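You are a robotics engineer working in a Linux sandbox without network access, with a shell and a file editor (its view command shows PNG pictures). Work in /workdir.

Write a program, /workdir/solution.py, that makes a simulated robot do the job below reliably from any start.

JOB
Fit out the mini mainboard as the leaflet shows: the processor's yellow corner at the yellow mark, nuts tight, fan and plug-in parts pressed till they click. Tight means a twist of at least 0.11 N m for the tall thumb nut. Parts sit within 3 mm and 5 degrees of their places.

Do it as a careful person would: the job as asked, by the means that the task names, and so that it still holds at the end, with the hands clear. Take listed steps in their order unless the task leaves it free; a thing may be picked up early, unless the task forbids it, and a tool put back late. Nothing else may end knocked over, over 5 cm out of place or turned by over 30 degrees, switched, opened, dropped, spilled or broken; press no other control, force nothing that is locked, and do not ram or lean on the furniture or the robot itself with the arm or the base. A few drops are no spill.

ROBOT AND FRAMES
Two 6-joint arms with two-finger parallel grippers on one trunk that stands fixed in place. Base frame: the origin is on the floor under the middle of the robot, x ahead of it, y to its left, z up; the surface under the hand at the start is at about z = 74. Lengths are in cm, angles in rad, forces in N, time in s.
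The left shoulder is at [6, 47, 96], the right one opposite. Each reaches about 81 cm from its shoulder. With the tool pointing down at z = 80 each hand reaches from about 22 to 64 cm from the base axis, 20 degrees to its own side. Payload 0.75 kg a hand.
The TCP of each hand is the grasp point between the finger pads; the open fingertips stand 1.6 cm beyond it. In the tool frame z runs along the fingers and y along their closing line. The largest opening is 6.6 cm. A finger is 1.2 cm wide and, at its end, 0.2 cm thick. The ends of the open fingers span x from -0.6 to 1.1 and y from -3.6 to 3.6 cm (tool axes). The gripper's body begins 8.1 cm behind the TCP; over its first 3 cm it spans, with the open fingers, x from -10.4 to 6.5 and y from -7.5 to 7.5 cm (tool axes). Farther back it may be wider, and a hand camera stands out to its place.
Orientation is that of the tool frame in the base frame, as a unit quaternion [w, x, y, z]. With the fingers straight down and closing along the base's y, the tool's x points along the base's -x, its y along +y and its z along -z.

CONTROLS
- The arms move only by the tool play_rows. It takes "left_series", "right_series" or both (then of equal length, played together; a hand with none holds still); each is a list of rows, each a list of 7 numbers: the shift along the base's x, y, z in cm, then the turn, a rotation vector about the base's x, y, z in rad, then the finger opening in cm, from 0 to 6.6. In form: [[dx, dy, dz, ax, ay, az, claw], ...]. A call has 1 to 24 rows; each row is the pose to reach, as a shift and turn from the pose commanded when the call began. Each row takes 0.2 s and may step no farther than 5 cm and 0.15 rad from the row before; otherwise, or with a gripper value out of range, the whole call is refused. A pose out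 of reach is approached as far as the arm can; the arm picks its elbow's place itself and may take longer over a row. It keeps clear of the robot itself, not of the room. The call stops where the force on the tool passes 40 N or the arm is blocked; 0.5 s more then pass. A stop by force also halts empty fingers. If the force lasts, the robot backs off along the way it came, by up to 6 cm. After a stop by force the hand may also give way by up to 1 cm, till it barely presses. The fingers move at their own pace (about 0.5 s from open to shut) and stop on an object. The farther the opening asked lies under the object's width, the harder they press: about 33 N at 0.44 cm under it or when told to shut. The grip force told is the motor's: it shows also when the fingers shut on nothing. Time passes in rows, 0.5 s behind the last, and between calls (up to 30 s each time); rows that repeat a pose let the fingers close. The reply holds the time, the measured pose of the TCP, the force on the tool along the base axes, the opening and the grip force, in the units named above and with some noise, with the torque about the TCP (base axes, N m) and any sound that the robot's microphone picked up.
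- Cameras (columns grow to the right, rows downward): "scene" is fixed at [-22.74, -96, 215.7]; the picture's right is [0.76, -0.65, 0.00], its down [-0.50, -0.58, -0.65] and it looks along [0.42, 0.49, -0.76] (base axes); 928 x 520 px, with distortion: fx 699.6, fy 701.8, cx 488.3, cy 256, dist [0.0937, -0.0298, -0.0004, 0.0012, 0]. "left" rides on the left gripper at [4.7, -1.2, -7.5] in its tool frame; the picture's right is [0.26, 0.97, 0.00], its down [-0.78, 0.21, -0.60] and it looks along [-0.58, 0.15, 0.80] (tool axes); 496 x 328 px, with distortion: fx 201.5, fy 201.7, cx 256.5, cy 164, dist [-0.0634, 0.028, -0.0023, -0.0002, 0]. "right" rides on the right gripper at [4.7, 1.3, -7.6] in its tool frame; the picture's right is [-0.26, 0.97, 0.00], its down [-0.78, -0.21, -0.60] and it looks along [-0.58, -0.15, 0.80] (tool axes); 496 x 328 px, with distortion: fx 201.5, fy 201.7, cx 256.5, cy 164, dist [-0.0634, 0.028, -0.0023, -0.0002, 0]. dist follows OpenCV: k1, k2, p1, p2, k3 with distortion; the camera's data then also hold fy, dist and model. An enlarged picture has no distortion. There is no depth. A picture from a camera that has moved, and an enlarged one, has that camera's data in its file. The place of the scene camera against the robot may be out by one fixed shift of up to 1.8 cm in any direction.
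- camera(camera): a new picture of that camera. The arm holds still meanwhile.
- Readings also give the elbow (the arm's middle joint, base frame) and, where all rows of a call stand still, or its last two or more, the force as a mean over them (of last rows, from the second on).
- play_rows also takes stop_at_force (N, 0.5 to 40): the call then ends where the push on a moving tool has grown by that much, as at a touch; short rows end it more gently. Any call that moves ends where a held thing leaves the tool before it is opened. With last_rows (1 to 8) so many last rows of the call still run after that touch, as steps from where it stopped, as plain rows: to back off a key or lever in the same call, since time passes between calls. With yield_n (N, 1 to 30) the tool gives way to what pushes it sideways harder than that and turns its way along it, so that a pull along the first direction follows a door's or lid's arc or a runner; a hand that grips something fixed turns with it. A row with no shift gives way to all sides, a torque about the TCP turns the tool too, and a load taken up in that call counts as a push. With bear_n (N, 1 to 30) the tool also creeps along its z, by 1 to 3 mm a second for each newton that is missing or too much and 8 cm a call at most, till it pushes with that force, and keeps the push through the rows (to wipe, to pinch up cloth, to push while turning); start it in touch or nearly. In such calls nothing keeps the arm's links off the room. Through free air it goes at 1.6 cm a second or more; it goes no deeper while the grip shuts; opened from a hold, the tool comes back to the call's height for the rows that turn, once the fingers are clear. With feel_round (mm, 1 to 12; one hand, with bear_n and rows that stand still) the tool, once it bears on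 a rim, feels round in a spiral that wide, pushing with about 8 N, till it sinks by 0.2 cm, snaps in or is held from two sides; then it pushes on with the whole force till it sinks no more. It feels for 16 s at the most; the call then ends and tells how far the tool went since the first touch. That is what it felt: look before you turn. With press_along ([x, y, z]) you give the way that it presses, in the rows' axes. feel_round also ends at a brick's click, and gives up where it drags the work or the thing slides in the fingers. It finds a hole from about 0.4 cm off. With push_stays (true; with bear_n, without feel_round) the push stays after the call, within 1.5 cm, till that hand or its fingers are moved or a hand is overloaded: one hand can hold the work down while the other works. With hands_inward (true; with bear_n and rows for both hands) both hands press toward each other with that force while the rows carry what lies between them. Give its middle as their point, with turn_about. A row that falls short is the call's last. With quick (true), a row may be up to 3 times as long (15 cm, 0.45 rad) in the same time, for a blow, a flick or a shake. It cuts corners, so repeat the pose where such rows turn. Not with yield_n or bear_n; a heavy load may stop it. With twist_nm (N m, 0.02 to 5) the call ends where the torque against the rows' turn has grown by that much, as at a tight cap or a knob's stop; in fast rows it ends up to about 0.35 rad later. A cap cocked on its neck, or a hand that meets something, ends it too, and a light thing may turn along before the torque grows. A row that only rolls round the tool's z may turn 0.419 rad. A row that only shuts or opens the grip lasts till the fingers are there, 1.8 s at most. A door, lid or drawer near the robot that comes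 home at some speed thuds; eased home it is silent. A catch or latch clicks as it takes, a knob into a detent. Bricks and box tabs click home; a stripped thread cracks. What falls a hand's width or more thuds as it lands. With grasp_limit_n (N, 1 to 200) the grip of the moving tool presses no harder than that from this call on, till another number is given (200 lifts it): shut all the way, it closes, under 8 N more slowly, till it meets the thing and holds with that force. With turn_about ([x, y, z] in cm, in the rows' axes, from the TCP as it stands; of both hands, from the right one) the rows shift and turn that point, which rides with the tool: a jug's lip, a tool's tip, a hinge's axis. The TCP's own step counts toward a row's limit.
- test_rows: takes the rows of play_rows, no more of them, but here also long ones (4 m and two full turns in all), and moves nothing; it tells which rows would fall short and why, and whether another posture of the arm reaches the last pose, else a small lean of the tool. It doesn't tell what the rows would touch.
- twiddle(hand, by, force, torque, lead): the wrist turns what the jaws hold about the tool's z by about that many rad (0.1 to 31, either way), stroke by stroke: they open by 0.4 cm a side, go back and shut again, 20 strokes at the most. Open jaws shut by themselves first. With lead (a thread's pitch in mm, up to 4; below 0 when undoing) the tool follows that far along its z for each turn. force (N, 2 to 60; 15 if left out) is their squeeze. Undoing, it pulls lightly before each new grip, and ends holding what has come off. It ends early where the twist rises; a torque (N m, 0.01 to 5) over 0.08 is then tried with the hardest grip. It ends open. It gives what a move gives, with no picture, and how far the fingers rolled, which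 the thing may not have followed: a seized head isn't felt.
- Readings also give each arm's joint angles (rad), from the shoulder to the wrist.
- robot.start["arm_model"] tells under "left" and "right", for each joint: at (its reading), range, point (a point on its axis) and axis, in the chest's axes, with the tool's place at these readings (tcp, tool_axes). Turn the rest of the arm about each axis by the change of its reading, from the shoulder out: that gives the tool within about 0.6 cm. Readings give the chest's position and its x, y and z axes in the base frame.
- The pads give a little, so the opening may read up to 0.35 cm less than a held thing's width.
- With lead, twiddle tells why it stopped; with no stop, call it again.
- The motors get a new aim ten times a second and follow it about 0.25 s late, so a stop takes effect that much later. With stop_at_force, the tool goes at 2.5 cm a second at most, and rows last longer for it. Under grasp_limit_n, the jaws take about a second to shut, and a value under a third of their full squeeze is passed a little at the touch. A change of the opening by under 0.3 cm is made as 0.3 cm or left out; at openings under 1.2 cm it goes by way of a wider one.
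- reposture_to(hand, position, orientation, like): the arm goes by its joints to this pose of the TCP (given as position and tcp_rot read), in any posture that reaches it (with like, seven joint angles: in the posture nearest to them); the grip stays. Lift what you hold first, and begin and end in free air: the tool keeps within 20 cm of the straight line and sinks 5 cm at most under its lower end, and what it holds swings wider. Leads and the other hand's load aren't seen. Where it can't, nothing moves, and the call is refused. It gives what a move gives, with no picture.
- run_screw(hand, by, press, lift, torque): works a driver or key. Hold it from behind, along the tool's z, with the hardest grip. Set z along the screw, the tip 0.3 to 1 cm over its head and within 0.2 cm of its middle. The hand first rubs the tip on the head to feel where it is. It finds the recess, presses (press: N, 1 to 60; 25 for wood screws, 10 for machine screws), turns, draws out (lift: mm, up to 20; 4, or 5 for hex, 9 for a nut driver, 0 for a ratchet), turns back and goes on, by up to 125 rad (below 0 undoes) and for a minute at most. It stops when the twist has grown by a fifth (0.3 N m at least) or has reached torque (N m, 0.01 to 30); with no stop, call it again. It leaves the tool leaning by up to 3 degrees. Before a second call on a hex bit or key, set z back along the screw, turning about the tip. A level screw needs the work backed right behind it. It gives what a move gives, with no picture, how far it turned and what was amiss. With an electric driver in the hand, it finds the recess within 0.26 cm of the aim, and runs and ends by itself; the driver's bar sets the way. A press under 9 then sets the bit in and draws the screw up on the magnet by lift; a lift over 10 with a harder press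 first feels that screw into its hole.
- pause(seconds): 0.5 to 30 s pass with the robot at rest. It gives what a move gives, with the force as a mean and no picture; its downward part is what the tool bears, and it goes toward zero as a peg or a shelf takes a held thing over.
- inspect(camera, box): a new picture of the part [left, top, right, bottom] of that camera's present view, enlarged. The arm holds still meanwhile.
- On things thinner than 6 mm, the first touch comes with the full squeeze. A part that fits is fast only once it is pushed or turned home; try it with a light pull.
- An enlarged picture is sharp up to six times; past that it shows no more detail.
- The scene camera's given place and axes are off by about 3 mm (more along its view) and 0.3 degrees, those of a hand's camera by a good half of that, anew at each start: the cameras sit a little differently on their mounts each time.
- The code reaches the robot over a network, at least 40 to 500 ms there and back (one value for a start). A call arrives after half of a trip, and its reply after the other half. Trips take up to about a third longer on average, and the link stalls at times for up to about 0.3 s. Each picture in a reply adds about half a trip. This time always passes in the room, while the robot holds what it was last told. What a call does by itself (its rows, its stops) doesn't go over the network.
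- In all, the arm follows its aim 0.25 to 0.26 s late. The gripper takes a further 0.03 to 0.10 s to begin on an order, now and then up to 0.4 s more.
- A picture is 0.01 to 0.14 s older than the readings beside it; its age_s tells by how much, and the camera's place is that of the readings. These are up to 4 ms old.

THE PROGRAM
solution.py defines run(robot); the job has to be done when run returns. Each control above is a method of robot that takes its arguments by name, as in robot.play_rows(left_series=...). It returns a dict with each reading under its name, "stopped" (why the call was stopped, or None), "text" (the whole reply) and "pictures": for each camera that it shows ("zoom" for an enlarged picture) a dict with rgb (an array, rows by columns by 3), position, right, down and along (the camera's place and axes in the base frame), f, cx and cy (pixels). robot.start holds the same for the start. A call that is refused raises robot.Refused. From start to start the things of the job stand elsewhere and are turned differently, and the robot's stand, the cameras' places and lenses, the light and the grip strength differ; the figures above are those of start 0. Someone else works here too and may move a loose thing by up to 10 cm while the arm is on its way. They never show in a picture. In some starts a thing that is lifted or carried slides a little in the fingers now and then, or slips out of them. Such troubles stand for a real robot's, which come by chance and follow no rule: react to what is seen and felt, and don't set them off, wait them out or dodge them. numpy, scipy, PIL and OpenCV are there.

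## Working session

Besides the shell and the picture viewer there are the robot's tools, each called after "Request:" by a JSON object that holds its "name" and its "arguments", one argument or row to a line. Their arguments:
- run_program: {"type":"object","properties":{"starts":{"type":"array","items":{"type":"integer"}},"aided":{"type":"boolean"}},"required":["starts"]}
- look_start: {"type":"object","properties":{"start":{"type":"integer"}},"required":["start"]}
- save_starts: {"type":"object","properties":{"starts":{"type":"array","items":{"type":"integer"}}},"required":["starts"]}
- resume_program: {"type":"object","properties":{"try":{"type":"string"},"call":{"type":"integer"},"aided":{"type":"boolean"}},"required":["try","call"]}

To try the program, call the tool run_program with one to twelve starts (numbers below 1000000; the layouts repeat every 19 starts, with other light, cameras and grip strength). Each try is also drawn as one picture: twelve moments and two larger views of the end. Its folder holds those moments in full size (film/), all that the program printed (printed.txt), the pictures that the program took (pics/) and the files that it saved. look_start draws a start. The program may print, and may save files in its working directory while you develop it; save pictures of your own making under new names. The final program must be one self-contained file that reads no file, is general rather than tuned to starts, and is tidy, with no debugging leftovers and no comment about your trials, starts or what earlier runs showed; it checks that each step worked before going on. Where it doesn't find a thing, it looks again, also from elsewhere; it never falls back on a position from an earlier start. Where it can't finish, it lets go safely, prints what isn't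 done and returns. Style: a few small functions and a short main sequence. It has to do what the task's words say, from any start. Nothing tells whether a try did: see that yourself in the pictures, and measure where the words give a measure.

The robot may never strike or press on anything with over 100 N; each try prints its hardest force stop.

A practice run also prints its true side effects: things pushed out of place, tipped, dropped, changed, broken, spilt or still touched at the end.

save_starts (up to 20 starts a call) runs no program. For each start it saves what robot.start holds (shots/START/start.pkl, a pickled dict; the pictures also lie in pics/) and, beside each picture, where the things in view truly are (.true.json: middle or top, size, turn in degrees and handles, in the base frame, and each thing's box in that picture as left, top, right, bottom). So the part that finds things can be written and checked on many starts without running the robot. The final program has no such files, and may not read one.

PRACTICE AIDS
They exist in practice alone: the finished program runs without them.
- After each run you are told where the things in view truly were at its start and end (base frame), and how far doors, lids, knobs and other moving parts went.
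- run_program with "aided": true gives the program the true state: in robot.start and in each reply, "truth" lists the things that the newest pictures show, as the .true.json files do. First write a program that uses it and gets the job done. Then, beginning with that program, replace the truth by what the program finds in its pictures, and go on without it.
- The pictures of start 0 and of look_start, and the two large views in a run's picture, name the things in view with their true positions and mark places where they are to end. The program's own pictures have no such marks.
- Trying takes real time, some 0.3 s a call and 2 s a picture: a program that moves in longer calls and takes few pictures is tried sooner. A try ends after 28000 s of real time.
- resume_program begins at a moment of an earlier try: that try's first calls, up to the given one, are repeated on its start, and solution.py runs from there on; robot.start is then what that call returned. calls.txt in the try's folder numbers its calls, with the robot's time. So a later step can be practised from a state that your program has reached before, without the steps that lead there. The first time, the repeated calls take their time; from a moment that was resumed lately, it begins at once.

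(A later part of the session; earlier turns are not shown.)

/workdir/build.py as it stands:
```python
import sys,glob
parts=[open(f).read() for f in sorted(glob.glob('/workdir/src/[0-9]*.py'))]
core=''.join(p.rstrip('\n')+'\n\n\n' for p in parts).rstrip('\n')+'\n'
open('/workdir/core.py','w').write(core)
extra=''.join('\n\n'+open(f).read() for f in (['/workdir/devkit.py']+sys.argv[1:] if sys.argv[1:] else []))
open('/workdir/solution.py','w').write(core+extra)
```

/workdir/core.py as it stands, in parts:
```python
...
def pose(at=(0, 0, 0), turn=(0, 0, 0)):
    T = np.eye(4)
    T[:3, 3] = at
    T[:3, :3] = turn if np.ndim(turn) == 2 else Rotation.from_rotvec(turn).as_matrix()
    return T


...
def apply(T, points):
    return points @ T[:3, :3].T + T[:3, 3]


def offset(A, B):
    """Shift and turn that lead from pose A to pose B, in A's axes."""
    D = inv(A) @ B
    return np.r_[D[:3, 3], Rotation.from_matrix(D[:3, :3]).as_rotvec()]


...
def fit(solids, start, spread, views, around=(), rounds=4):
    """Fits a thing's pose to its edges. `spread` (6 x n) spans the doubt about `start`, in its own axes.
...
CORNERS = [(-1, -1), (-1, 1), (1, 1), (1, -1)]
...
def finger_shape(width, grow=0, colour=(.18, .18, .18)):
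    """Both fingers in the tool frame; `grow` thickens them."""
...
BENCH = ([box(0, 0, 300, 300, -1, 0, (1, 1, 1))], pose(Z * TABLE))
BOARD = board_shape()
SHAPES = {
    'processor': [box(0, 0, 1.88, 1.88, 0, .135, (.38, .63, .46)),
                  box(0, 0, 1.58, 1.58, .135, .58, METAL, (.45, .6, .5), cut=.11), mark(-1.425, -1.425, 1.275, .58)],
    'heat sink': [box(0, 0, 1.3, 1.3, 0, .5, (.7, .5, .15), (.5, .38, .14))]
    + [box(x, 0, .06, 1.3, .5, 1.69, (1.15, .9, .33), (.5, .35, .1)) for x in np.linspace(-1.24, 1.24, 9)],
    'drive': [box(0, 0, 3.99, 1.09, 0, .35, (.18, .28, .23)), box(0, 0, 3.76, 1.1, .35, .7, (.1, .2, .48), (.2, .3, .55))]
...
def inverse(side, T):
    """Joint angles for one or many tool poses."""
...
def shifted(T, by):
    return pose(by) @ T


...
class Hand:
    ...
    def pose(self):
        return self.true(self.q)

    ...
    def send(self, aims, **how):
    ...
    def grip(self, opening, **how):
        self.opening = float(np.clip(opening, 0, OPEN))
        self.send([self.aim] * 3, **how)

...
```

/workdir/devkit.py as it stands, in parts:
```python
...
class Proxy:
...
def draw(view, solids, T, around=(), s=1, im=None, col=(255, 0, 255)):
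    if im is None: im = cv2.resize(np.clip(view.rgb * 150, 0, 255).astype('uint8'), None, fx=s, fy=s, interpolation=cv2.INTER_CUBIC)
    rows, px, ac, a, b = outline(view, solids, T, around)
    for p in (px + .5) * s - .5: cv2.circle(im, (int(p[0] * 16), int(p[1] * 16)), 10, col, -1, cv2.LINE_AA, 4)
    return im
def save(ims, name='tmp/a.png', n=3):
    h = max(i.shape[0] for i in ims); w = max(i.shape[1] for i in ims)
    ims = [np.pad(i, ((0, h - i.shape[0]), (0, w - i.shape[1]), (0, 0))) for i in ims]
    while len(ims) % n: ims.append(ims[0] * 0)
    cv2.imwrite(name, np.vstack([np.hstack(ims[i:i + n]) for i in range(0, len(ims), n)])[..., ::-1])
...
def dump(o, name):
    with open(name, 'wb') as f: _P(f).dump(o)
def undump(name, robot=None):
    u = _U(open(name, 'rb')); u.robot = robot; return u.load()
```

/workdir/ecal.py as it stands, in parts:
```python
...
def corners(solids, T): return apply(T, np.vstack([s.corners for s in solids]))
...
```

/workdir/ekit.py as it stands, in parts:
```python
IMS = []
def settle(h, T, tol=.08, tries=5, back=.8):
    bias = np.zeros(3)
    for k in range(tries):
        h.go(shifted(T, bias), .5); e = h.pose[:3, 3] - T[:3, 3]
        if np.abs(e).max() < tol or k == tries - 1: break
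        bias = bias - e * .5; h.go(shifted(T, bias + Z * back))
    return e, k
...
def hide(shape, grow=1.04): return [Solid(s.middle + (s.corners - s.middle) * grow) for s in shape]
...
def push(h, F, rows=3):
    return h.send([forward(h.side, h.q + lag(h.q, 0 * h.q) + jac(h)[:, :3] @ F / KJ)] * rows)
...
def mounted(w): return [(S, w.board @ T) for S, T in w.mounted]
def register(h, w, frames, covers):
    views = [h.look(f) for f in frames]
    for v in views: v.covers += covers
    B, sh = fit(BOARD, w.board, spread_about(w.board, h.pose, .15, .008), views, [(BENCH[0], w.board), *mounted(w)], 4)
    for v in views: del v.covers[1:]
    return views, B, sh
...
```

```bash
cd /workdir && cat ekit.py e10.py e15.py
```

```text
IMS = []
def settle(h, T, tol=.08, tries=5, back=.8):
    bias = np.zeros(3)
    for k in range(tries):
        h.go(shifted(T, bias), .5); e = h.pose[:3, 3] - T[:3, 3]
        if np.abs(e).max() < tol or k == tries - 1: break
        bias = bias - e * .5; h.go(shifted(T, bias + Z * back))
    return e, k
def grasp(yaw, lean, low, top):
    """tool pose in the part's frame"""
    F = upright((0, 0, 0), yaw, lean); tip = low + .5 * abs(np.sin(lean))
    at = np.r_[F[:2, 2] / np.cos(lean) * (top - tip) / 2, tip]
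    return shifted(F, at - F[:3, 2] * 1.44) @ inv(FINGERS)
def reachable(h, T):
    q = h.joints(T); return q[1] < 1.15 and q[2] > .35 and abs(q[3]) < 2.5 and .2 < q[4] < 2.1 and abs(q[5]) < 2.95
def choose(h, poses, yaws, low, top, leans=(0, .15, .3, .45, .6)):
    best = None
    for lean in leans:
        for sg in (1, -1):
            for yaw in yaws:
                G = grasp(yaw, lean * sg, low, top)
                if all(reachable(h, P @ G) and reachable(h, shifted(P @ G, Z * 5)) for P in poses):
                    c = lean + .02 * sum(abs(h.joints(P @ G)[5]) for P in poses)
                    if best is None or c < best[0]: best = c, G, yaw, lean * sg
    print('grasp', best[2:]); return best[1]
def sight(h, shape, T, spread, around=(), rounds=4, frame=None, covers=(), show=True):
    v = h.look(corners(shape, T) if frame is None else frame); v.covers += covers
    if callable(spread): spread = spread()
    T2, sh = fit(shape, T, spread, [v], around, rounds)
    if show: IMS.append(draw(v, shape, T2, around))
    return T2, sh
def hide(shape, grow=1.04): return [Solid(s.middle + (s.corners - s.middle) * grow) for s in shape]
def pick(h, kind, P, G, opening, limit=200):
    S = SHAPES[kind]; h.opening = opening
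    h.swing(shifted(P @ G, Z * 9)); h.grip(min(opening + 2, OPEN)); h.go(shifted(P @ G, Z * 3))
    P2, sh = sight(h, S, P, np.array([.4, .4, .05, .003, .003, .03]), [BENCH], 5); print('seen', round(sh, 2), offset(P, P2) * [1, 1, 1, 57, 57, 57])
    if kind in ('spacer', 'nut'): P2 = pose(P2[:3, 3], P[:3, :3])
    h.grip(opening); h.go(shifted(P2 @ G, Z * 1.5), 1); print('settle', settle(h, P2 @ G))
    h.grip(0, grasp_limit_n=limit); held = inv(h.pose) @ P2; print('width', h.width, h.reply[h.side + '_grasp_force'])
    h.go(shifted(P2 @ G, Z * 6), 1.5)
    return measure(h, kind, held, [BENCH])
def measure(h, kind, held, around, spread=(.12, .1, .1, .02, .04, .02)):
    S = SHAPES[kind]; v = h.look(corners(S, h.pose @ held)); P = h.pose @ held
    A = pose((0, 0, 1), np.eye(3)); R = inv(held)[:3, :3]; M = np.zeros((6, 6)); M[:3, :3] = R; M[3:, 3:] = R
    M[:3, 3:] = np.cross(apply(inv(held), Z * 1.2), R.T).T
    P2, sh = fit(S, P, M * spread, [v], around, 4); IMS.append(draw(v, S, P2, around))
    new = inv(h.pose) @ P2; print('held', round(sh, 2), 'moved', (new[:3, 3] - held[:3, 3]), Rotation.from_matrix(new[:3, :3] @ held[:3, :3].T).as_rotvec() * 57)
    return new
def board_near(h, board, spot, held=(), placed=()):
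    frame = apply(board, spot + np.array([[i * 4.5, j * 4.5, 0] for i, j in CORNERS]))
    B, sh = sight(h, BOARD, board, lambda: spread_about(board, h.pose, .15, .006), [(BENCH[0], board), *placed], 4, frame, list(held))
    print('board', round(sh, 2), apply(inv(board) @ B, spot) - spot, offset(board, B)[3:] * 57); return B
def where(h, held, goal): return offset(goal, h.pose @ held) * [10, 10, 10, 57, 57, 57]
def jac(h):
    T = h.true(h.q); return np.array([np.r_[(U[:3, 3] - T[:3, 3]) / 100, Rotation.from_matrix(U[:3, :3] @ T[:3, :3].T).as_rotvec()] / 1e-5 for U in (h.true(h.q + d) for d in np.eye(6) * 1e-5)])
REC = []
def rec(h):
    r = h.reply; REC.append((inverse(h.side, h.aim) - h.q, jac(h) @ np.r_[h.force, r[h.side + '_torque']], h.q))
def axes(h, T):
    r = unit((T[:3, 3] - WRIST * T[:3, 2] - SHOULDERS[h.side]) * (1, 1, 0)); return np.array([r, np.cross(Z, r), Z])
def line_up(h, T, tol=.025, tries=8):
    A = axes(h, T); bias = 0; h.go(T, .5)
    for k in range(tries):
        e = A[1] @ (h.pose[:3, 3] - T[:3, 3])
        if abs(e) < tol: break
        if k: bias -= .4 * e
        h.play([h.joints(shifted(T, A[1] * bias + (A[1] + Z) * .6 * f)) for f in [1, 1, *np.linspace(1, 0, 6)[1:]]])
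    return k
def sounds(h): return [l for l in h.reply['text'].split('\n') if 'sound' in l.lower() or 'click' in l.lower()] or ''
def down(h, T, steps=3):
    """like go, but keeps the joints that only turn the arm's plane where they are"""
    q0, q1 = h.wanted.copy(), h.joints(T); q1[[0, 3, 5]] = q0[[0, 3, 5]] = h.q[[0, 3, 5]]
    return h.play([q0 + (q1 - q0) * (k + 1) / steps for k in range(steps)])
KJ = np.array([110, 265, 227, 30, 50, 20.])
def push(h, F, rows=3):
    return h.send([forward(h.side, h.q + lag(h.q, 0 * h.q) + jac(h)[:, :3] @ F / KJ)] * rows)
def heard(h): return [l for l in h.reply['text'].split('\n') if 'heard' in l]
def watch_pose(h, target):
    way = unit((target - SHOULDERS[h.side]) * (1, 1, 0))
    return aimed(h, target, np.arctan2(way[1], way[0]), .6, 37)
BODY = [box(5.25, 0, 1.5, 3, -9.2, -6.8), box(0, 0, 2.6, 7.5, -10.5, -8.1), box(-4, 0, 6.5, 5, -14, -10.5), box(0, 0, 3, 4, -24, -10.5)]
class W: pass
def mounted(w): return [(S, w.board @ T) for S, T in w.mounted]
def register(h, w, frames, covers):
    views = [h.look(f) for f in frames]
    for v in views: v.covers += covers
    B, sh = fit(BOARD, w.board, spread_about(w.board, h.pose, .15, .008), views, [(BENCH[0], w.board), *mounted(w)], 4)
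    for v in views: del v.covers[1:]
    return views, B, sh
def relate(h, o, w, kind, held, goal, show=True):
    S = SHAPES[kind]; P = h.pose @ held
    near = np.vstack([corners(S, P), corners(S, w.board @ goal)])
    wide = apply(w.board, goal[:3, 3] + np.array([[i * 6, j * 6, 0] for i, j in CORNERS]))
    own, B, sh = register(h, w, (wide, near), [(hide(S, 1.1), P)]); d = apply(inv(w.board) @ B, goal[:3, 3]) - goal[:3, 3]; w.board = B
    P = h.pose @ held; gripper = [(finger_shape(h.width, .06, None), h.pose), (BODY, h.pose)]
    far, B2, sh2 = register(o, w, (wide, near), [(hide(S, 1.1), P), *gripper])
    for v in far: v.T = B @ inv(B2) @ v.T; v.covers += gripper
    R = inv(held)[:3, :3]; M = np.zeros((6, 6)); M[:3, :3] = R; M[3:, 3:] = R; M[:3, 3:] = np.cross(apply(inv(held), Z * 1.2), R.T).T
    around = [(BOARD, B), (BENCH[0], B), *mounted(w)]
    P2, sh3 = fit(S, P, M * (.15, .06, .15, .012, .04, .012), [own[1], far[1]], around, 4); new = inv(h.pose) @ P2
    if show: IMS.extend([draw(own[1], S, P2, around), draw(far[1], S, P2, around), draw(far[0], BOARD, B, [(BENCH[0], B), (hide(S), P2), *mounted(w)])])
    print('relate', np.round([sh, sh2, sh3], 2), 'board', d, 'held', new[:3, 3] - held[:3, 3], Rotation.from_matrix(new[:3, :3] @ held[:3, :3].T).as_rotvec() * 57)
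    return new
def carry(h, o, w, held, goal, above, park):
    T = w.board @ goal @ inv(held)
    h.go(shifted(h.pose, Z * 5)); h.swing(shifted(T, Z * (above + 5))); o.swing(watch_pose(o, apply(w.board, goal[:3, 3]))); h.go(shifted(T, Z * above), 1)
def pecks(h, o, w, kind, held, goal, top, inside, tries=8):
    """top: height of the rim over the seat; inside: counts as in below this"""
    rng = np.random.default_rng(1)
    for k in range(tries):
        if k % 3 == 0:
            if k: h.go(shifted(w.board @ goal @ inv(held), Z * (top + 1)))
            held = relate(h, o, w, kind, held, goal, k == 0)
        G = w.board @ goal; T = G @ inv(held); A = axes(h, T)
        err = lambda: A @ ((h.pose @ held)[:3, 3] - G[:3, 3]) * 10
        T = shifted(T, rng.normal(size=2) @ A[:2] * .04 * (k % 3 > 0))
        n = line_up(h, shifted(T, Z * (top + .45) - A[0] * .13), .03); a = err()
        down(h, shifted(T, Z * (inside - .2) + A[0] * .03), 4); print('  peck', n, a, err(), where(h, held, G)[3:], A @ h.force, heard(h))
        if err()[2] < inside * 10: return held
    print('FAILED'); return held
def press(h, w, held, goal, forces):
    G = w.board @ goal
    for f in forces:
        push(h, -Z * f); print('  press', f, where(h, held, G), h.force, heard(h))
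        if heard(h): break
    push(h, -Z * 0)
def release(h, w, kind, goal, opening, up=4):
    h.grip(opening); h.wanted = h.q; h.go(shifted(h.pose, Z * up), 1.5); w.mounted.append((SHAPES[kind], goal))
def run(robot):
    robot = Proxy(robot, 50); w = W(); w.mounted = []
    (L, R), w.board, park, n, _ = undump('/workdir/runs/021_start4/cal.pkl', robot); h, o = L, R
    four = np.arange(4) * np.pi / 2
    P = pose((30.68, 19, 75.4), Z * np.radians(-93)); goal = pose((*SOCKET, 1.5))
    held = pick(h, 'processor', P, choose(h, [P, w.board @ goal], four, .22, .58), 4.4)
    carry(h, o, w, held, goal, 1.5, park)
    held = pecks(h, o, w, 'processor', held, goal, .19, .1); press(h, w, held, goal, [4]); release(h, w, 'processor', goal, 3.8)
    for at, stud in zip([(45.95, 35.55), (36.35, 40.85), (60.4, 29.85), (38.1, 16.35)], STUDS):
        P = pose((*at, 74), w.board[:3, :3]); goal = pose((*stud, 1.36))
        G = choose(h, [P, shifted(w.board @ goal, Z * 2)], np.arange(12) * np.pi / 6, .3, 1.2)
        held = pick(h, 'spacer', P, G, 2.6)
        carry(h, o, w, held, goal, 3.6, park)
        held = pecks(h, o, w, 'spacer', held, goal, 2.6, 2.3)
        down(h, shifted(w.board @ goal @ inv(held), Z * 1.6)); print('  down', where(h, held, w.board @ goal), h.force)
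        release(h, w, 'spacer', goal, 2.2)
    dump(((L, R), w, park, robot.n), 'state.pkl'); print('call', robot.n)
    save([i for k, i in enumerate(IMS) if k % 5 > 1], 'o.png', 3)
def run(robot):
    robot = Proxy(robot, 195)
    (L, R), w, park, n = undump('/workdir/runs/025_start4/state.pkl', robot); h, o = L, R
    P = pose((46.07, 20.33, 74), Z * np.radians(-86.6)); goal = pose((*SOCKET, 2.1))
    for k in range(3):
        held = pick(h, 'cooler', P, choose(h, [P, w.board @ goal], np.array([1, 3]) * np.pi / 2, 1.7, 3.02), 6.6)
        carry(h, o, w, held, goal, 2.5, park); print('width now', h.width, [(l[0], l[3].get('stopped'), l[3].get('heard')) for l in robot.log[-6:]])
        if h.width > 5: break
        h.swing(park[h]); robot.camera(camera='scene'); P = true_pose(truth_of(robot, 'cooler')[0]); P[:2, 3] -= (.2, .15)
    held = pecks(h, o, w, 'cooler', held, goal, 1.4, 1.1)
    down(h, shifted(w.board @ goal @ inv(held), -Z * .1), 5); print('  down', where(h, held, w.board @ goal), h.force)
    press(h, w, held, goal, [4]); release(h, w, 'cooler', goal, 6.6)
    L.swing(park[L]); h, o = R, L
    P = pose((47.25, -10.67, 74.99), Z * np.radians(149)) @ pose(turn=Y * np.pi / 2)
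    h.swing(aimed(h, P[:3, 3], .7, .1, 17)); S = SHAPES['nut']
    P, sh = sight(h, S, P, np.array([.05, .3, .3, .15, .02, 0]), [BENCH], 5); print('nut', sh, P[:3, 3], P[:3, 2], P[:3, 1])
    best = []
    for yaw, lean in ((0, .78), (0, -.78), (np.pi, .78), (np.pi, -.78)):
        G = grasp(yaw, lean, 2.1, 3.3)
        if (P @ G)[2, 2] > -.5 or not reachable(h, P @ G): continue
        for a in np.arange(24) * np.pi / 12:
            goal = pose((*STUDS[3], 2.72), Z * a); T = w.board @ goal @ G
            if reachable(h, T): best.append((np.abs(h.joints(T) - h.joints(P @ G)).sum() - T[0, 2], yaw, lean, a))
    _, yaw, lean, a = min(best); print(yaw, lean, a); G = grasp(yaw, lean, 2.1, 3.3); goal = pose((*STUDS[3], 2.72), Z * a)
    held = pick(h, 'nut', P, G, 3.2)
    carry(h, o, w, held, goal, 2.3, park)
    held = pecks(h, o, w, 'nut', held, goal, 1.24, 1.1, 4)
    down(h, shifted(w.board @ goal @ inv(held), Z * .4), 4); print(where(h, held, w.board @ goal), h.force); IMS.clear()
    release(h, w, 'nut', goal, 3.); w.mounted.pop(); S = SHAPES['nut']

    P = w.board @ goal @ pose(Z * .45); G = upright((0, 0, 2.2 + 1.62), 0, 0)
    q = h.joints(P @ G); q[5] = -2.6; G = inv(P) @ h.true(q)
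    h.swing(shifted(P @ G, Z * 6)); h.go(shifted(P @ G, Z * 2.5))
    views, w.board, sh = register(h, w, [apply(w.board, goal[:3, 3] + np.array([[i * 6, j * 6, 0] for i, j in CORNERS]))], [(hide(S, 1.1), P)])
    P = w.board @ goal @ pose(Z * .45); print('settle', settle(h, P @ G))
    def height():
        views, B, sh = register(o, w, [apply(w.board, goal[:3, 3] + np.array([[i * 6, j * 6, 0] for i, j in CORNERS])), corners(S, P)], [(hide(S, 1.1), P), (finger_shape(h.width, .06, None), h.pose)])
        views[1].covers += [(finger_shape(h.width, .06, None), h.pose)]
        U, sh = fit(S, B @ goal @ pose(Z * .2), np.array([.03, .03, .2, .02, .02, 0]), views[1:], [(BOARD, B), (BENCH[0], B), *mounted(w)], 4)
        IMS.append(draw(views[1], S, U, [(BOARD, B), *mounted(w)])); print('   height', round(sh, 2), offset(B @ goal, U)[2] * 10, 'hand', offset(P @ G, h.pose)[:3] * 10)
    def roll(by, step=.4, still=0, **how):
        n = int(abs(by) / step) + 1; h.send([h.aim @ pose(turn=Z * by * min(k + 1, n) / n) for k in range(n + still)], **how)
        return f"q6 {h.q[5]:.3f} lag {(inverse(h.side, h.aim) - h.q)[5] * 1000:.0f} tq {h.reply['right_torque'][2]} {h.reply['stopped']} {h.reply.get('heard')}"
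    print('call', robot.n); dump(((L, R), w, park, robot.n, G, goal), 'state.pkl')

    robot.log.clear()
    for k in range(2):
        h.grip(0, grasp_limit_n=10); print(k, roll(5.2, .3, still=3, twist_nm=.1), round(h.reply['time'])); h.grip(2.8); roll(-2.6 - h.q[5]); height()
    h.grip(0)
    for k in range(30):
        print(k, roll(.15, .05, 3, twist_nm=.15))
        if abs(h.reply['right_torque'][2]) > .3: break
    print(extra(h.reply))
    h.grip(2.8); height(); save(IMS, 'o.png', 3)
```

View /workdir/start0/pics/000_scene.png

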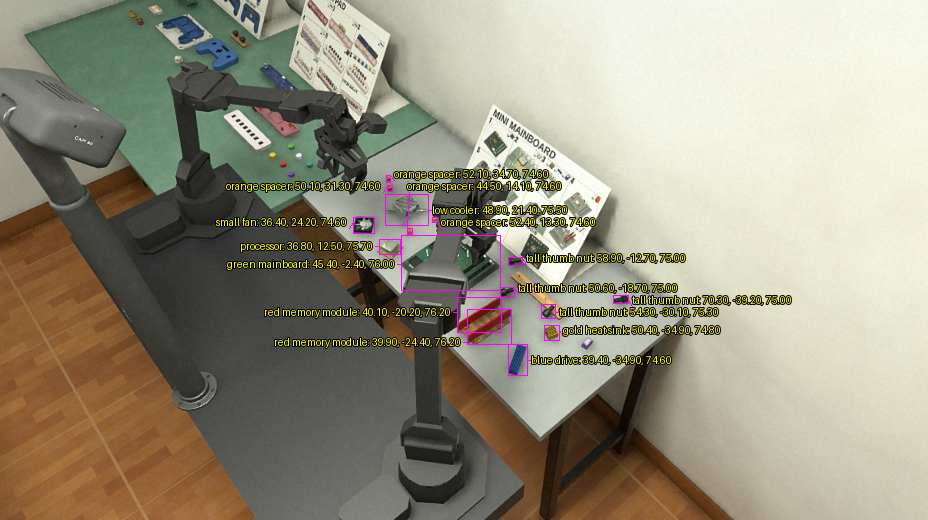

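```bash
cd /workdir && cat runs/030_start4/printed.txt | tail -50; ls runs/030_start4; tail -5 runs/030_start4/calls.txt | cut -c1-200; head -c 2500 tmp/all.txt; cat tools_m.py
```

```text
  peck 0 [-2.32  0.06 18.05] [ 0.49 -0.06 10.15] [-0.1  -0.07  0.02] [-3.36  0.17  1.  ] []
  down [ 0.01 -1.19  0.36 -0.34  0.04  0.11] [-1.4  1.2  3.6]
  press 4 [-0.19 -1.47  0.46 -0.46  0.04  0.11] [-1.15  1.8   2.24] []
nut 0.7057671262689728 [ 47.29 -10.69  74.98] [-0.93  0.36 -0.  ] [-0.36 -0.93  0.  ]
0 0.78 1.5707963267948966
seen 0.74 [ 0.18 -0.28  0.04  0.01  0.01  0.18]
settle (array([ 0.04, -0.06,  0.07]), 4)
width 1.84 32.9
held 0.52 moved [ 0.23 -0.03 -0.02] [-0.69  0.35  0.65]
relate [0.63 0.63 0.83] board [-0.3  -0.04  0.19] held [ 0.06 -0.01 -0.09] [-0.06  0.11  0.04]
  peck 2 [ 0.05  0.14 18.16] [-0.45  0.54  8.46] [-0.13  0.65 -0.06] [-4.62 -0.05  1.  ] []
[-0.35 -0.42  3.94 -0.22  0.67  0.18] [ 0.1 -0.1  3.7]
settle (array([ 0.01,  0.08, -0.03]), 4)
call 268
0 q6 2.603 lag 8 tq 0.04 None None 350
   height 0.64 3.966331645689394 hand [ 2.44 -1.98  2.02]
1 q6 2.595 lag 7 tq 0.05 None None 364
   height 0.59 3.386009214789425 hand [ 2.95 -1.57  1.57]
0 q6 -2.454 lag 7 tq 0.09 None None
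1 q6 -2.306 lag 9 tq 0.02 None None
2 q6 -2.158 lag 10 tq 0.07 None None
3 q6 -2.005 lag 7 tq 0.06 None None
4 q6 -1.859 lag 11 tq 0.04 None None
5 q6 -1.705 lag 7 tq 0.04 None None
6 q6 -1.552 lag 5 tq 0.08 None None
7 q6 -1.406 lag 8 tq 0.06 None None
8 q6 -1.255 lag 7 tq 0.08 None None
9 q6 -1.105 lag 7 tq 0.1 None None
10 q6 -0.956 lag 8 tq 0.04 None None
11 q6 -0.806 lag 9 tq 0.07 None None
12 q6 -0.652 lag 4 tq 0.04 None None
13 q6 -0.506 lag 9 tq 0.08 None None
14 q6 -0.356 lag 8 tq 0.05 None None
15 q6 -0.203 lag 5 tq 0.05 None None
16 q6 -0.051 lag 4 tq 0.08 None None
17 q6 0.099 lag 3 tq 0.07 None None
18 q6 0.249 lag 3 tq 0.04 None None
19 q6 0.396 lag 6 tq 0.05 None None
20 q6 0.549 lag 3 tq 0.07 None None
21 q6 0.698 lag 4 tq 0.05 None None
22 q6 0.849 lag 3 tq 0.05 None None
23 q6 0.997 lag 5 tq 0.05 None None
24 q6 1.145 lag 7 tq 0.07 None None
25 q6 1.296 lag 6 tq 0.1 None None
26 q6 1.447 lag 5 tq 0.08 None None
27 q6 1.599 lag 4 tq 0.05 None None
28 q6 1.750 lag 3 tq 0.04 None None
29 q6 1.902 lag 0 tq 0.03 None None
right joints allow a turn about the tool's z of: [1.047, -4.887] | stops so far: 7, the hardest at 56 N
   height 0.72 2.694536587049754 hand [ 0.88 -1.01  4.85]
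calls.txt
film
film.png
o.png
pics
printed.txt
solution.py
state.pkl
310 428.4 s play_rows
311 430.3 s play_rows
312 431.8 s play_rows
313 432.1 s inspect
314 432.4 s inspect
0 [-22.74 -96.   215.7 ] 699.6 (520, 928, 3) 201.5 (328, 496, 3) [27.14, 10.02, 106.91] [37.18, -18.99, 101.61] [0.01, -0.01, 95.98] [6.0, 47.0, 0.0]
1 [ -1.61  22.36 210.66] 699.6 (520, 928, 3) 201.5 (328, 496, 3) [37.98, 17.31, 98.56] [33.48, -11.08, 99.89] [0.02, -0.0, 95.99] [6.0, 47.0, 0.0]
2 [ 19.14 -77.59 113.78] 699.6 (520, 928, 3) 201.5 (328, 496, 3) [37.22, 18.89, 98.49] [34.33, -7.67, 100.68] [0.0, -0.02, 95.98] [6.0, 47.0, 0.0]
3 [  5.36  76.76 120.3 ] 699.6 (520, 928, 3) 201.5 (328, 496, 3) [34.25, 8.47, 97.49] [40.82, -28.85, 98.01] [-0.01, -0.01, 95.99] [6.0, 47.0, 0.0]
4 [  8.1   16.72 174.55] 653.9 (520, 928, 3) 201.5 (328, 496, 3) [39.42, 13.47, 97.04] [37.44, -18.3, 100.39] [0.0, -0.01, 96.0] [6.0, 47.0, 0.0]
5 [-34.82 -97.62 199.52] 699.6 (520, 928, 3) 201.5 (328, 496, 3) [34.32, 8.09, 99.91] [39.19, -21.15, 100.18] [-0.03, -0.01, 96.01] [6.0, 47.0, 0.0]
6 [-17.26 -43.06 154.33] 699.6 (520, 928, 3) 201.5 (328, 496, 3) [31.25, 16.61, 104.39] [39.43, -13.22, 95.07] [-0.01, -0.0, 96.01] [6.0, 47.0, 0.0]
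7 [ -5.8   79.66 141.17] 666.8 (520, 928, 3) 201.5 (328, 496, 3) [33.66, 10.71, 101.6] [31.83, -15.35, 102.78] [-0.0, 0.01, 96.0] [6.0, 47.0, 0.0]
8 [ 17.25  23.01 180.85] 595.7 (520, 928, 3) 201.5 (328, 496, 3) [32.85, 13.19, 100.66] [40.61, -21.98, 97.23] [0.01, -0.0, 96.0] [6.0, 47.0, 0.0]
9 [  1.98  84.71 114.82] 695.4 (520, 928, 3) 201.5 (328, 496, 3) [33.2, 12.13, 102.23] [27.32, -9.37, 107.39] [-0.01, 0.01, 96.01] [6.0, 47.0, 0.0]
10 [ -59.78 -113.11  183.23] 699.6 (520, 928, 3) 201.5 (328, 496, 3) [35.21, -0.34, 97.77] [41.61, -42.9, 104.65] [-0.0, -0.02, 96.0] [6.0, 47.0, 0.0]
11 [ -41.66 -127.93  176.07] 699.6 (520, 928, 3) 201.5 (328, 496, 3) [34.08, 9.33, 103.42] [34.13, -24.14, 106.41] [-0.01, 0.0, 95.99] [6.0, 47.0, 0.0]
12 [ -5.6  -80.19 181.93] 699.6 (520, 928, 3) 201.5 (328, 496, 3) [28.93, 0.77, 104.94] [36.83, -36.43, 97.45] [0.0, -0.01, 95.99] [6.0, 47.0, 0.0]
13 [ 10.23  72.27 133.13] 563.4 (520, 928, 3) 201.5 (328, 496, 3) [32.01, 15.04, 105.97] [36.83, -19.58, 99.51] [-0.01, -0.01, 95.99] [6.0, 47.0, 0.0]
14 [ 13.    81.   136.08] 604.1 (520, 928, 3) 201.5 (328, 496, 3) [31.65, 15.92, 102.57] [42.46, -23.54, 97.5] [-0.0, -0.0, 96.01] [6.0, 47.0, 0.0]
15 [  6.23  80.09 114.74] 697.5 (520, 928, 3) 201.5 (328, 496, 3) [34.19, 8.78, 97.06] [31.05, -16.9, 105.44] [-0.0, -0.0, 96.02] [6.0, 47.0, 0.0]
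16 [ 16.86  74.14 105.89] 699.6 (520, 928, 3) 201.5 (328, 496, 3) [34.19, 8.62, 97.53] [35.96, -33.05, 98.0] [-0.0, -0.01, 96import pickle, json, numpy as np, cv2
def load(i): return pickle.load(open(f'shots/{i}/start.pkl','rb'))
def truth(i):
    out={}
    for c in ('scene','left','right'):
        for t in json.load(open(f'shots/{i}/pics/000_{c}.true.json'))['things']:
            out[(t['name'],tuple(t['centre']))]=t
    return list(out.values())
```

```bash
cd /workdir && tail -22 runs/029_start4/printed.txt | cut -c1-200; cat > e16.py <<'EOF'
def run(robot):
    robot = Proxy(robot, 268)
    (L, R), w, park, n, G, goal = undump('/workdir/runs/030_start4/state.pkl', robot); h, o = R, L
    S = SHAPES['nut']; P = w.board @ goal @ pose(Z * .45)
    def height():
        views, B, sh = register(o, w, [apply(w.board, goal[:3, 3] + np.array([[i * 6, j * 6, 0] for i, j in CORNERS])), corners(S, P)], [(hide(S, 1.1), P), (finger_shape(h.width, .06, None), h.pose)])
        views[1].covers += [(finger_shape(h.width, .06, None), h.pose)]
        U, sh = fit(S, B @ goal @ pose(Z * .2), np.array([.03, .03, .2, .02, .02, 0]), views[1:], [(BOARD, B), (BENCH[0], B), *mounted(w)], 4)
        IMS.append(draw(views[1], S, U, [(BOARD, B), *mounted(w)])); print('   height', round(sh, 2), round(offset(B @ goal, U)[2] * 10, 2), 'hand', offset(P @ G, h.pose)[:3] * 10, 'board', offset(w.board, B)[[0,1,5]] * [10,10,57])
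    def roll(by, step=.4, still=0, **how):
        n = int(abs(by) / step) + 1; h.send([h.aim @ pose(turn=Z * by * min(k + 1, n) / n) for k in range(n + still)], **how)
        if h.reply['stopped']: h.aim = h.read
        return f"q6 {h.q[5]:.3f} lag {(inverse(h.side, h.aim) - h.q)[5] * 1000:.0f} tq {h.reply['right_torque'][2]} {h.reply['stopped']} {h.reply.get('heard')}"
    height()
    for k in range(9):
        h.grip(0, grasp_limit_n=10); print(k, roll(5.2, .25, twist_nm=.1), round(h.reply['time']))
        if h.reply['stopped']: break
        h.grip(3.2); roll(-2.6 - h.q[5]); h.wanted = h.q; settle(h, P @ G, .1, 3); height()
    print(extra(h.reply), 'call', robot.n)
    dump(((L, R), w, park, robot.n, G, goal), 'state.pkl')
    height()
    for k in range(20):
        print(k, roll(.02, .05, 3))
        if abs(h.reply['right_torque'][2]) > .35: break
    h.grip(3.2); height(); save(IMS, 'o.png', 3)
EOF
python3 build.py ecal.py ekit.py e16.py
```

```text
   height 0.13 0.08585773006785757 hand [-10.58  -3.77   2.84]
8 q6 2.144 lag -3538 tq 0.07 F [ 2.47  3.83 -0.41] w 0.0 g 12.2 None None 439
   height 0.18 4.219869545549244 hand [-10.02  -3.32   1.55]
6 q6 -2.950 lag 2759 tq 0.1 F [2.2  2.68 0.12] w 0.0 g 24.7 None None
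6 q6 -2.829 lag 2758 tq 0.04 F [-1.17 -1.72 -0.03] w 0.0 g 24.5 None None
6 q6 -2.710 lag 2759 tq 0.02 F [-0.79 -1.47 -1.06] w 0.0 g 24.1 None None
10 q6 -2.587 lag 2756 tq 0.05 F [ 2.81  4.36 -0.71] w 0.0 g 24.2 None None
10 q6 -2.469 lag 2758 tq 0.05 F [ 5.08  6.97 -1.44] w 0.0 g 24.9 None None
10 q6 -2.350 lag 2759 tq 0.04 F [ 1.7   2.46 -1.37] w 0.0 g 24.9 None None
15 q6 -2.224 lag 2754 tq 0.06 F [-0.05 -0.16 -1.73] w 0.0 g 24.7 None None
15 q6 -2.108 lag 2757 tq 0.05 F [ 3.73  5.3  -1.24] w 0.0 g 24.2 None None
15 q6 -1.982 lag 2751 tq 0.07 F [-1.06 -1.35 -1.17] w 0.0 g 24.8 None None
20 q6 -1.867 lag 2757 tq 0.05 F [ 3.12  4.47 -1.46] w 0.0 g 25.3 None None
20 q6 -1.740 lag 2749 tq 0.03 F [ 1.59  2.   -1.11] w 0.0 g 24.0 None None
20 q6 -1.620 lag 2749 tq 0.0 F [ 1.96  3.03 -1.54] w 0.0 g 24.1 None None
27 q6 -1.495 lag 2744 tq 0.06 F [-0.48 -0.55 -0.98] w 0.0 g 24.6 None None
27 q6 -1.382 lag 2751 tq 0.06 F [ 2.33  3.27 -0.87] w 0.0 g 25.0 None None
27 q6 -1.255 lag 2744 tq 0.03 F [-0.76 -1.69 -1.05] w 0.0 g 24.8 None None
40 q6 -1.133 lag 2742 tq 0.07 F [-0.95 -2.03 -0.94] w 0.0 g 25.1 None None
40 q6 -1.011 lag 2741 tq 0.03 F [ 1.51  2.24 -1.  ] w 0.0 g 24.4 None None
40 q6 -0.891 lag 2741 tq 0.0 F [ 1.84  2.65 -0.94] w 0.0 g 24.2 None None
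   height 0.16 0.9289783088850356 hand [-11.56  -6.86  11.36]
```

Request:
{"name": "resume_program", "arguments": {
  "try": "030_start4",
  "call": 268,
  "aided": true
}}

```text
start 4: the program ran to its end; ended at 506 s after 90 calls; force stops 0; side effects: none; picture: runs/031_start4/film.png
truly, at the start (base frame, cm): green mainboard middle [40.8, 2.9, 76.0], turned -92.0 degrees; processor middle [30.9, 19.0, 75.7], turned -93.0 degrees; low cooler middle [46.3, 20.5, 75.5], turned -86.0 degrees; orange spacer middle [46.1, 35.7, 74.6], turned -87.0 degrees; orange spacer middle [36.5, 41.0, 74.6], turned -29.0 degrees; orange spacer middle [60.6, 30.0, 74.6], turned 125.0 degrees; orange spacer middle [38.3, 16.4, 74.6], turned -101.0 degrees; tall thumb nut middle [46.2, -10.0, 75.0], turned -21.0 degrees; tall thumb nut middle [49.3, -15.5, 75.3], turned 130.0 degrees; tall thumb nut middle [68.8, -22.3, 75.0], turned -33.0 degrees; tall thumb nut middle [50.5, -32.6, 75.0], turned 174.0 degrees; red memory module middle [35.7, -9.8, 76.2], turned -92.0 degrees; red memory module middle [35.6, -14.0, 76.2], turned -92.0 degrees; small fan middle [37.3, 34.9, 74.6], turned -148.0 degrees; blue drive middle [33.8, -25.6, 74.6], turned -75.0 degrees; gold heat sink middle [28.1, -21.5, 74.8], turned -44.0 degrees
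truly, at the end (base frame, cm): green mainboard middle [39.9, 2.7, 76.0], turned -89.0 degrees; processor middle [41.1, 4.9, 75.8], turned -89.0 degrees; low cooler middle [41.0, 5.0, 77.7], turned -89.0 degrees; orange spacer middle [37.2, 8.7, 76.0], turned -84.0 degrees; orange spacer middle [44.8, 8.7, 76.0], turned -28.0 degrees; orange spacer middle [60.6, 30.0, 74.6], turned 125.0 degrees; orange spacer middle [37.3, 1.2, 76.0], turned -98.0 degrees; tall thumb nut middle [37.3, 1.1, 78.4], turned -88.0 degrees; tall thumb nut middle [49.3, -15.5, 75.3], turned 130.0 degrees; tall thumb nut middle [68.8, -22.3, 75.0], turned -33.0 degrees; tall thumb nut middle [50.5, -32.6, 75.0], turned 174.0 degrees; red memory module middle [36.1, -8.6, 76.2], turned -85.0 degrees; red memory module middle [36.4, -12.8, 76.2], turned -85.0 degrees; small fan middle [37.3, 34.9, 74.6], turned -148.0 degrees; blue drive middle [33.8, -25.6, 74.6], turned -75.0 degrees; gold heat sink middle [28.1, -21.5, 74.8], turned -44.0 degrees
   height 0.67 4.53 hand [ 0.46 -0.73  0.25] board [0.1  2.26 0.08]
0 q6 2.600 lag 12 tq 0.07 None None 354
   height 0.67 3.97 hand [ 0.79  0.28 -0.54] board [0.09 2.28 0.09]
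1 q6 2.590 lag 13 tq 0.07 None None 371
   height 0.64 3.37 hand [-0.48 -0.12 -0.91] board [1.82 0.86 0.53]
2 q6 2.594 lag 11 tq 0.1 None None 389
   height 0.61 2.86 hand [-0.76 -0.68  0.06] board [1.79 0.81 0.55]
3 q6 2.602 lag 10 tq 0.08 None None 406
   height 0.52 2.25 hand [ 0.38 -0.84 -2.39] board [1.89 0.35 1.12]
4 q6 2.600 lag 9 tq 0.06 None None 426
   height 0.61 1.71 hand [-0.01  0.39  0.45] board [1.81 0.32 1.08]
5 q6 2.593 lag 10 tq 0.07 None None 441
   height 0.57 1.21 hand [ 0.06 -0.57 -0.24] board [2.02 0.47 1.15]
6 q6 2.590 lag 12 tq 0.06 None None 456
   height 0.62 0.15 hand [-1.35 -4.18 -2.34] board [ 3.74 -6.09  0.7 ]
7 q6 -2.028 lag 0 tq -0.05 stopped in row 3 (right hand): the held thing left the tool; the commanded pose is now the measured one None 472
right joints allow a turn about the tool's z of: [5.061, -0.873] | stops so far: 7, the hardest at 56 N | stopped in row 3 (right hand): the held thing left the tool; the commanded pose is now the measured one call 333
   height 0.76 -0.03 hand [4.38 6.15 0.19] board [ 4.45 -5.38  0.56]
0 q6 -2.022 lag 15 tq 0.04 None None
1 q6 -2.000 lag 12 tq 0.01 None None
2 q6 -1.977 lag 9 tq 0.03 None None
3 q6 -1.960 lag 12 tq -0.02 None None
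4 q6 -1.937 lag 9 tq 0.05 None None
5 q6 -1.914 lag 7 tq 0.06 None None
6 q6 -1.902 lag 14 tq 0.05 None None
7 q6 -1.879 lag 12 tq 0.04 None None
8 q6 -1.855 lag 7 tq 0.01 None None
9 q6 -1.841 lag 13 tq 0.05 None None
10 q6 -1.817 lag 9 tq 0.06 None None
11 q6 -1.802 lag 14 tq 0.03 None None
12 q6 -1.777 lag 9 tq 0.04 None None
13 q6 -1.760 lag 12 tq 0.05 None None
14 q6 -1.737 lag 10 tq 0.05 None None
15 q6 -1.719 lag 11 tq 0.03 None None
16 q6 -1.699 lag 11 tq 0.05 None None
17 q6 -1.677 lag 10 tq 0.02 None None
18 q6 -1.652 lag 5 tq 0.03 None None
19 q6 -1.635 lag 8 tq 0.07 None None
   height 0.6 -0.83 hand [ 5.34  6.83 -0.61] board [ 4.69 -5.56 -0.24]
```

```bash
cd /workdir
cat > e16.py <<'EOF'
def run(robot):
    robot = Proxy(robot, 268)
    (L, R), w, park, n, G, goal = undump('/workdir/runs/030_start4/state.pkl', robot); h, o = R, L
    S = SHAPES['nut']; P = w.board @ goal @ pose(Z * .45)
    def height():
        views, B, sh = register(o, w, [apply(w.board, goal[:3, 3] + np.array([[i * 6, j * 6, 0] for i, j in CORNERS])), corners(S, P)], [(hide(S, 1.1), P), (finger_shape(h.width, .06, None), h.pose)])
        views[1].covers += [(finger_shape(h.width, .06, None), h.pose)]
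        U, sh = fit(S, B @ goal @ pose(Z * .2), np.array([.03, .03, .2, .02, .02, 0]), views[1:], [(BOARD, B), (BENCH[0], B), *mounted(w)], 4)
        IMS.append(draw(views[1], S, U, [(BOARD, B), *mounted(w)])); print('   height', round(sh, 2), round(offset(B @ goal, U)[2] * 10, 2), 'board', offset(w.board, B)[[0,1,5]] * [10,10,57])
    err = lambda: (h.pose[:3, 3] - (P @ G)[:3, 3]) * 10
    def roll(by, step=.4, still=0, **how):
        n = int(abs(by) / step) + 1; h.send([h.aim @ pose(turn=Z * by * min(k + 1, n) / n) for k in range(n + still)], **how)
        if h.reply['stopped']: h.aim = h.read
        return f"q6 {h.q[5]:.3f} lag {(inverse(h.side, h.aim) - h.q)[5] * 1000:.0f} tq {h.reply['right_torque'][2]} {h.reply['stopped']} {h.reply.get('heard')} err {err()} w {h.width} g {h.reply['right_grasp_force']}"
    push(h, 0 * Z)
    for k in range(10):
        h.grip(0, grasp_limit_n=10); print(k, roll(5.2, .25, twist_nm=.1), round(h.reply['time']))
        if h.reply['stopped']: break
        h.grip(3.0); h.aim = shifted(h.aim, -err() * .05); print('  back', roll(-2.6 - h.q[5]))
        if k > 4: height()
    print(extra(h.reply), 'call', robot.n)
    dump(((L, R), w, park, robot.n, G, goal), 'state.pkl')
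    height()
    for k in range(12):
        print(k, roll(.02, .05, 3))
        if abs(h.reply['right_torque'][2]) > .35: break
    h.grip(3.0); height(); save(IMS, 'o.png', 3)
EOF
python3 build.py ecal.py ekit.py e16.py
```

```text
(no output)
```

Request:
{"name": "resume_program", "arguments": {
  "try": "030_start4",
  "call": 268,
  "aided": true
}}

```text
start 4: the program ran to its end; ended at 512 s after 64 calls; force stops 0; side effects: none; picture: runs/032_start4/film.png
truly, at the start (base frame, cm): green mainboard middle [40.8, 2.9, 76.0], turned -92.0 degrees; processor middle [30.9, 19.0, 75.7], turned -93.0 degrees; low cooler middle [46.3, 20.5, 75.5], turned -86.0 degrees; orange spacer middle [46.1, 35.7, 74.6], turned -87.0 degrees; orange spacer middle [36.5, 41.0, 74.6], turned -29.0 degrees; orange spacer middle [60.6, 30.0, 74.6], turned 125.0 degrees; orange spacer middle [38.3, 16.4, 74.6], turned -101.0 degrees; tall thumb nut middle [46.2, -10.0, 75.0], turned -21.0 degrees; tall thumb nut middle [49.3, -15.5, 75.3], turned 130.0 degrees; tall thumb nut middle [68.8, -22.3, 75.0], turned -33.0 degrees; tall thumb nut middle [50.5, -32.6, 75.0], turned 174.0 degrees; red memory module middle [35.7, -9.8, 76.2], turned -92.0 degrees; red memory module middle [35.6, -14.0, 76.2], turned -92.0 degrees; small fan middle [37.3, 34.9, 74.6], turned -148.0 degrees; blue drive middle [33.8, -25.6, 74.6], turned -75.0 degrees; gold heat sink middle [28.1, -21.5, 74.8], turned -44.0 degrees
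truly, at the end (base frame, cm): green mainboard middle [40.8, 3.2, 76.0], turned -93.0 degrees; processor middle [42.2, 5.4, 75.8], turned -93.0 degrees; low cooler middle [42.2, 5.3, 77.7], turned -93.0 degrees; orange spacer middle [38.6, 9.2, 76.0], turned -88.0 degrees; orange spacer middle [46.1, 8.9, 76.0], turned -30.0 degrees; orange spacer middle [60.6, 30.0, 74.6], turned 125.0 degrees; orange spacer middle [38.2, 1.8, 76.0], turned -101.0 degrees; tall thumb nut middle [38.2, 1.8, 78.4], turned 156.0 degrees; tall thumb nut middle [49.3, -15.5, 75.3], turned 130.0 degrees; tall thumb nut middle [68.8, -22.3, 75.0], turned -33.0 degrees; tall thumb nut middle [50.5, -32.6, 75.0], turned 174.0 degrees; red memory module middle [36.1, -8.6, 76.2], turned -85.0 degrees; red memory module middle [36.4, -12.8, 76.2], turned -85.0 degrees; small fan middle [37.3, 34.9, 74.6], turned -148.0 degrees; blue drive middle [33.8, -25.6, 74.6], turned -75.0 degrees; gold heat sink middle [28.1, -21.5, 74.8], turned -44.0 degrees
ack q6 -2.579 lag -14 tq -0.02 None None err [2.11 1.29 0.34] w 3.0 g 0.1
3 q6 2.598 lag 9 tq 0.07 None None err [ 1.26 -0.04 -0.82] w 1.92 g 8.5 401
  back q6 -2.584 lag -9 tq -0.05 None None err [1.72 1.88 2.31] w 3.0 g 0.1
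4 q6 2.589 lag 18 tq 0.04 None None err [1.17 0.37 1.47] w 1.92 g 8.2 416
  back q6 -2.582 lag -5 tq -0.03 None None err [0.88 0.67 2.86] w 3.0 g 0.0
5 q6 2.596 lag 17 tq 0.08 None None err [1.05 0.97 2.25] w 1.92 g 8.0 430
  back q6 -2.587 lag -6 tq -0.02 None None err [1.44 1.28 2.93] w 3.0 g 0.1
   height 0.76 1.13 board [0.17 1.98 0.08]
6 q6 2.588 lag 18 tq 0.06 None None err [1.22 1.27 1.53] w 1.92 g 8.5 445
  back q6 -2.583 lag -8 tq -0.05 None None err [2.22 2.5  4.61] w 3.0 g 0.1
   height 0.56 0.48 board [0.12 1.98 0.09]
7 q6 2.595 lag 14 tq 0.12 None None err [1.06 1.39 2.27] w 1.92 g 8.9 462
  back q6 -2.584 lag -6 tq -0.03 None None err [ 0.64  0.46 -0.04] w 3.0 g 0.2
   height 0.63 0.28 board [0.02 1.92 0.07]
8 q6 2.603 lag 7 tq 0.02 None None err [1.07 0.98 2.07] w 1.9 g 8.4 478
  back q6 -2.584 lag -7 tq 0.0 None None err [0.58 0.26 2.56] w 3.0 g 0.0
   height 0.57 0.31 board [0.   1.93 0.06]
9 q6 -0.834 lag 0 tq 0.01 stopped in row 8 (right hand): the held thing left the tool; the commanded pose is now the measured one None err [ 5.47 -8.75  0.51] w 0.0 g 0.1 490
right joints allow a turn about the tool's z of: [3.84, -2.094] | stops so far: 7, the hardest at 56 N | stopped in row 8 (right hand): the held thing left the tool; the commanded pose is now the measured one call 315
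   height 0.63 0.12 board [-3.17  2.84 -0.4 ]
0 q6 -0.825 lag 10 tq 0.03 None None err [ 5.95 -8.45  0.1 ] w 0.0 g 0.5
1 q6 -0.804 lag 9 tq 0.06 None None err [ 5.57 -9.06  0.11] w 0.0 g 0.0
2 q6 -0.784 lag 10 tq 0.06 None None err [ 5.96 -8.65  0.  ] w 0.0 g 0.9
3 q6 -0.761 lag 6 tq 0.02 None None err [ 5.49 -9.56  0.53] w 0.0 g 0.1
4 q6 -0.744 lag 9 tq 0.03 None None err [ 5.49 -9.56  0.83] w 0.0 g 0.1
5 q6 -0.722 lag 8 tq 0.02 None None err [ 5.68 -9.15  0.92] w 0.0 g 0.0
6 q6 -0.699 lag 5 tq 0.01 None None err [ 6.2  -8.44  3.91] w 0.0 g 0.1
7 q6 -0.681 lag 7 tq 0.02 None None err [ 6.29 -8.23  3.91] w 0.0 g 0.2
8 q6 -0.662 lag 8 tq 0.06 None None err [ 6.89 -8.01  3.92] w 0.0 g 0.2
9 q6 -0.642 lag 8 tq 0.04 None None err [ 7.38 -8.    3.64] w 0.0 g 0.2
10 q6 -0.622 lag 7 tq 0.08 None None err [ 7.98 -7.68  2.86] w 0.0 g 0.0
11 q6 -0.597 lag 2 tq 0.02 None None err [ 7.77 -8.19  1.66] w 0.0 g 0.1
   height 0.66 0.12 board [-3.28  2.75 -0.43]
```

```bash
cd /workdir && python3 - <<'EOF'
s=open('e16.py').read()
i=s.index("    push(h, 0 * Z)")
s=s[:i]+'''    push(h, 0 * Z)
    for k in range(7):
        h.grip(0, grasp_limit_n=10); roll(5.2, .4, twist_nm=.1)
        h.grip(3.0); h.aim = shifted(h.aim, -err() * .05); a = roll(-2.6 - h.q[5])
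    print(a); height(); dump(((L, R), w, park, robot.n, G, goal), 'state.pkl'); print('call', robot.n)
    h.grip(0, grasp_limit_n=200)
    for k in range(12):
        print(k, roll(.4, .08, twist_nm=.12))
        if h.reply['stopped']: break
    print(extra(h.reply)); height()
    for k in range(10):
        print(k, roll(.05, .05, 0))
        if abs(h.reply['right_torque'][2]) > .3: break
    h.grip(3.0); height(); save(IMS, 'o.png', 3)
'''
open('e16.py','w').write(s)
EOF
python3 build.py ecal.py ekit.py e16.py
```

```text
(no output)
```

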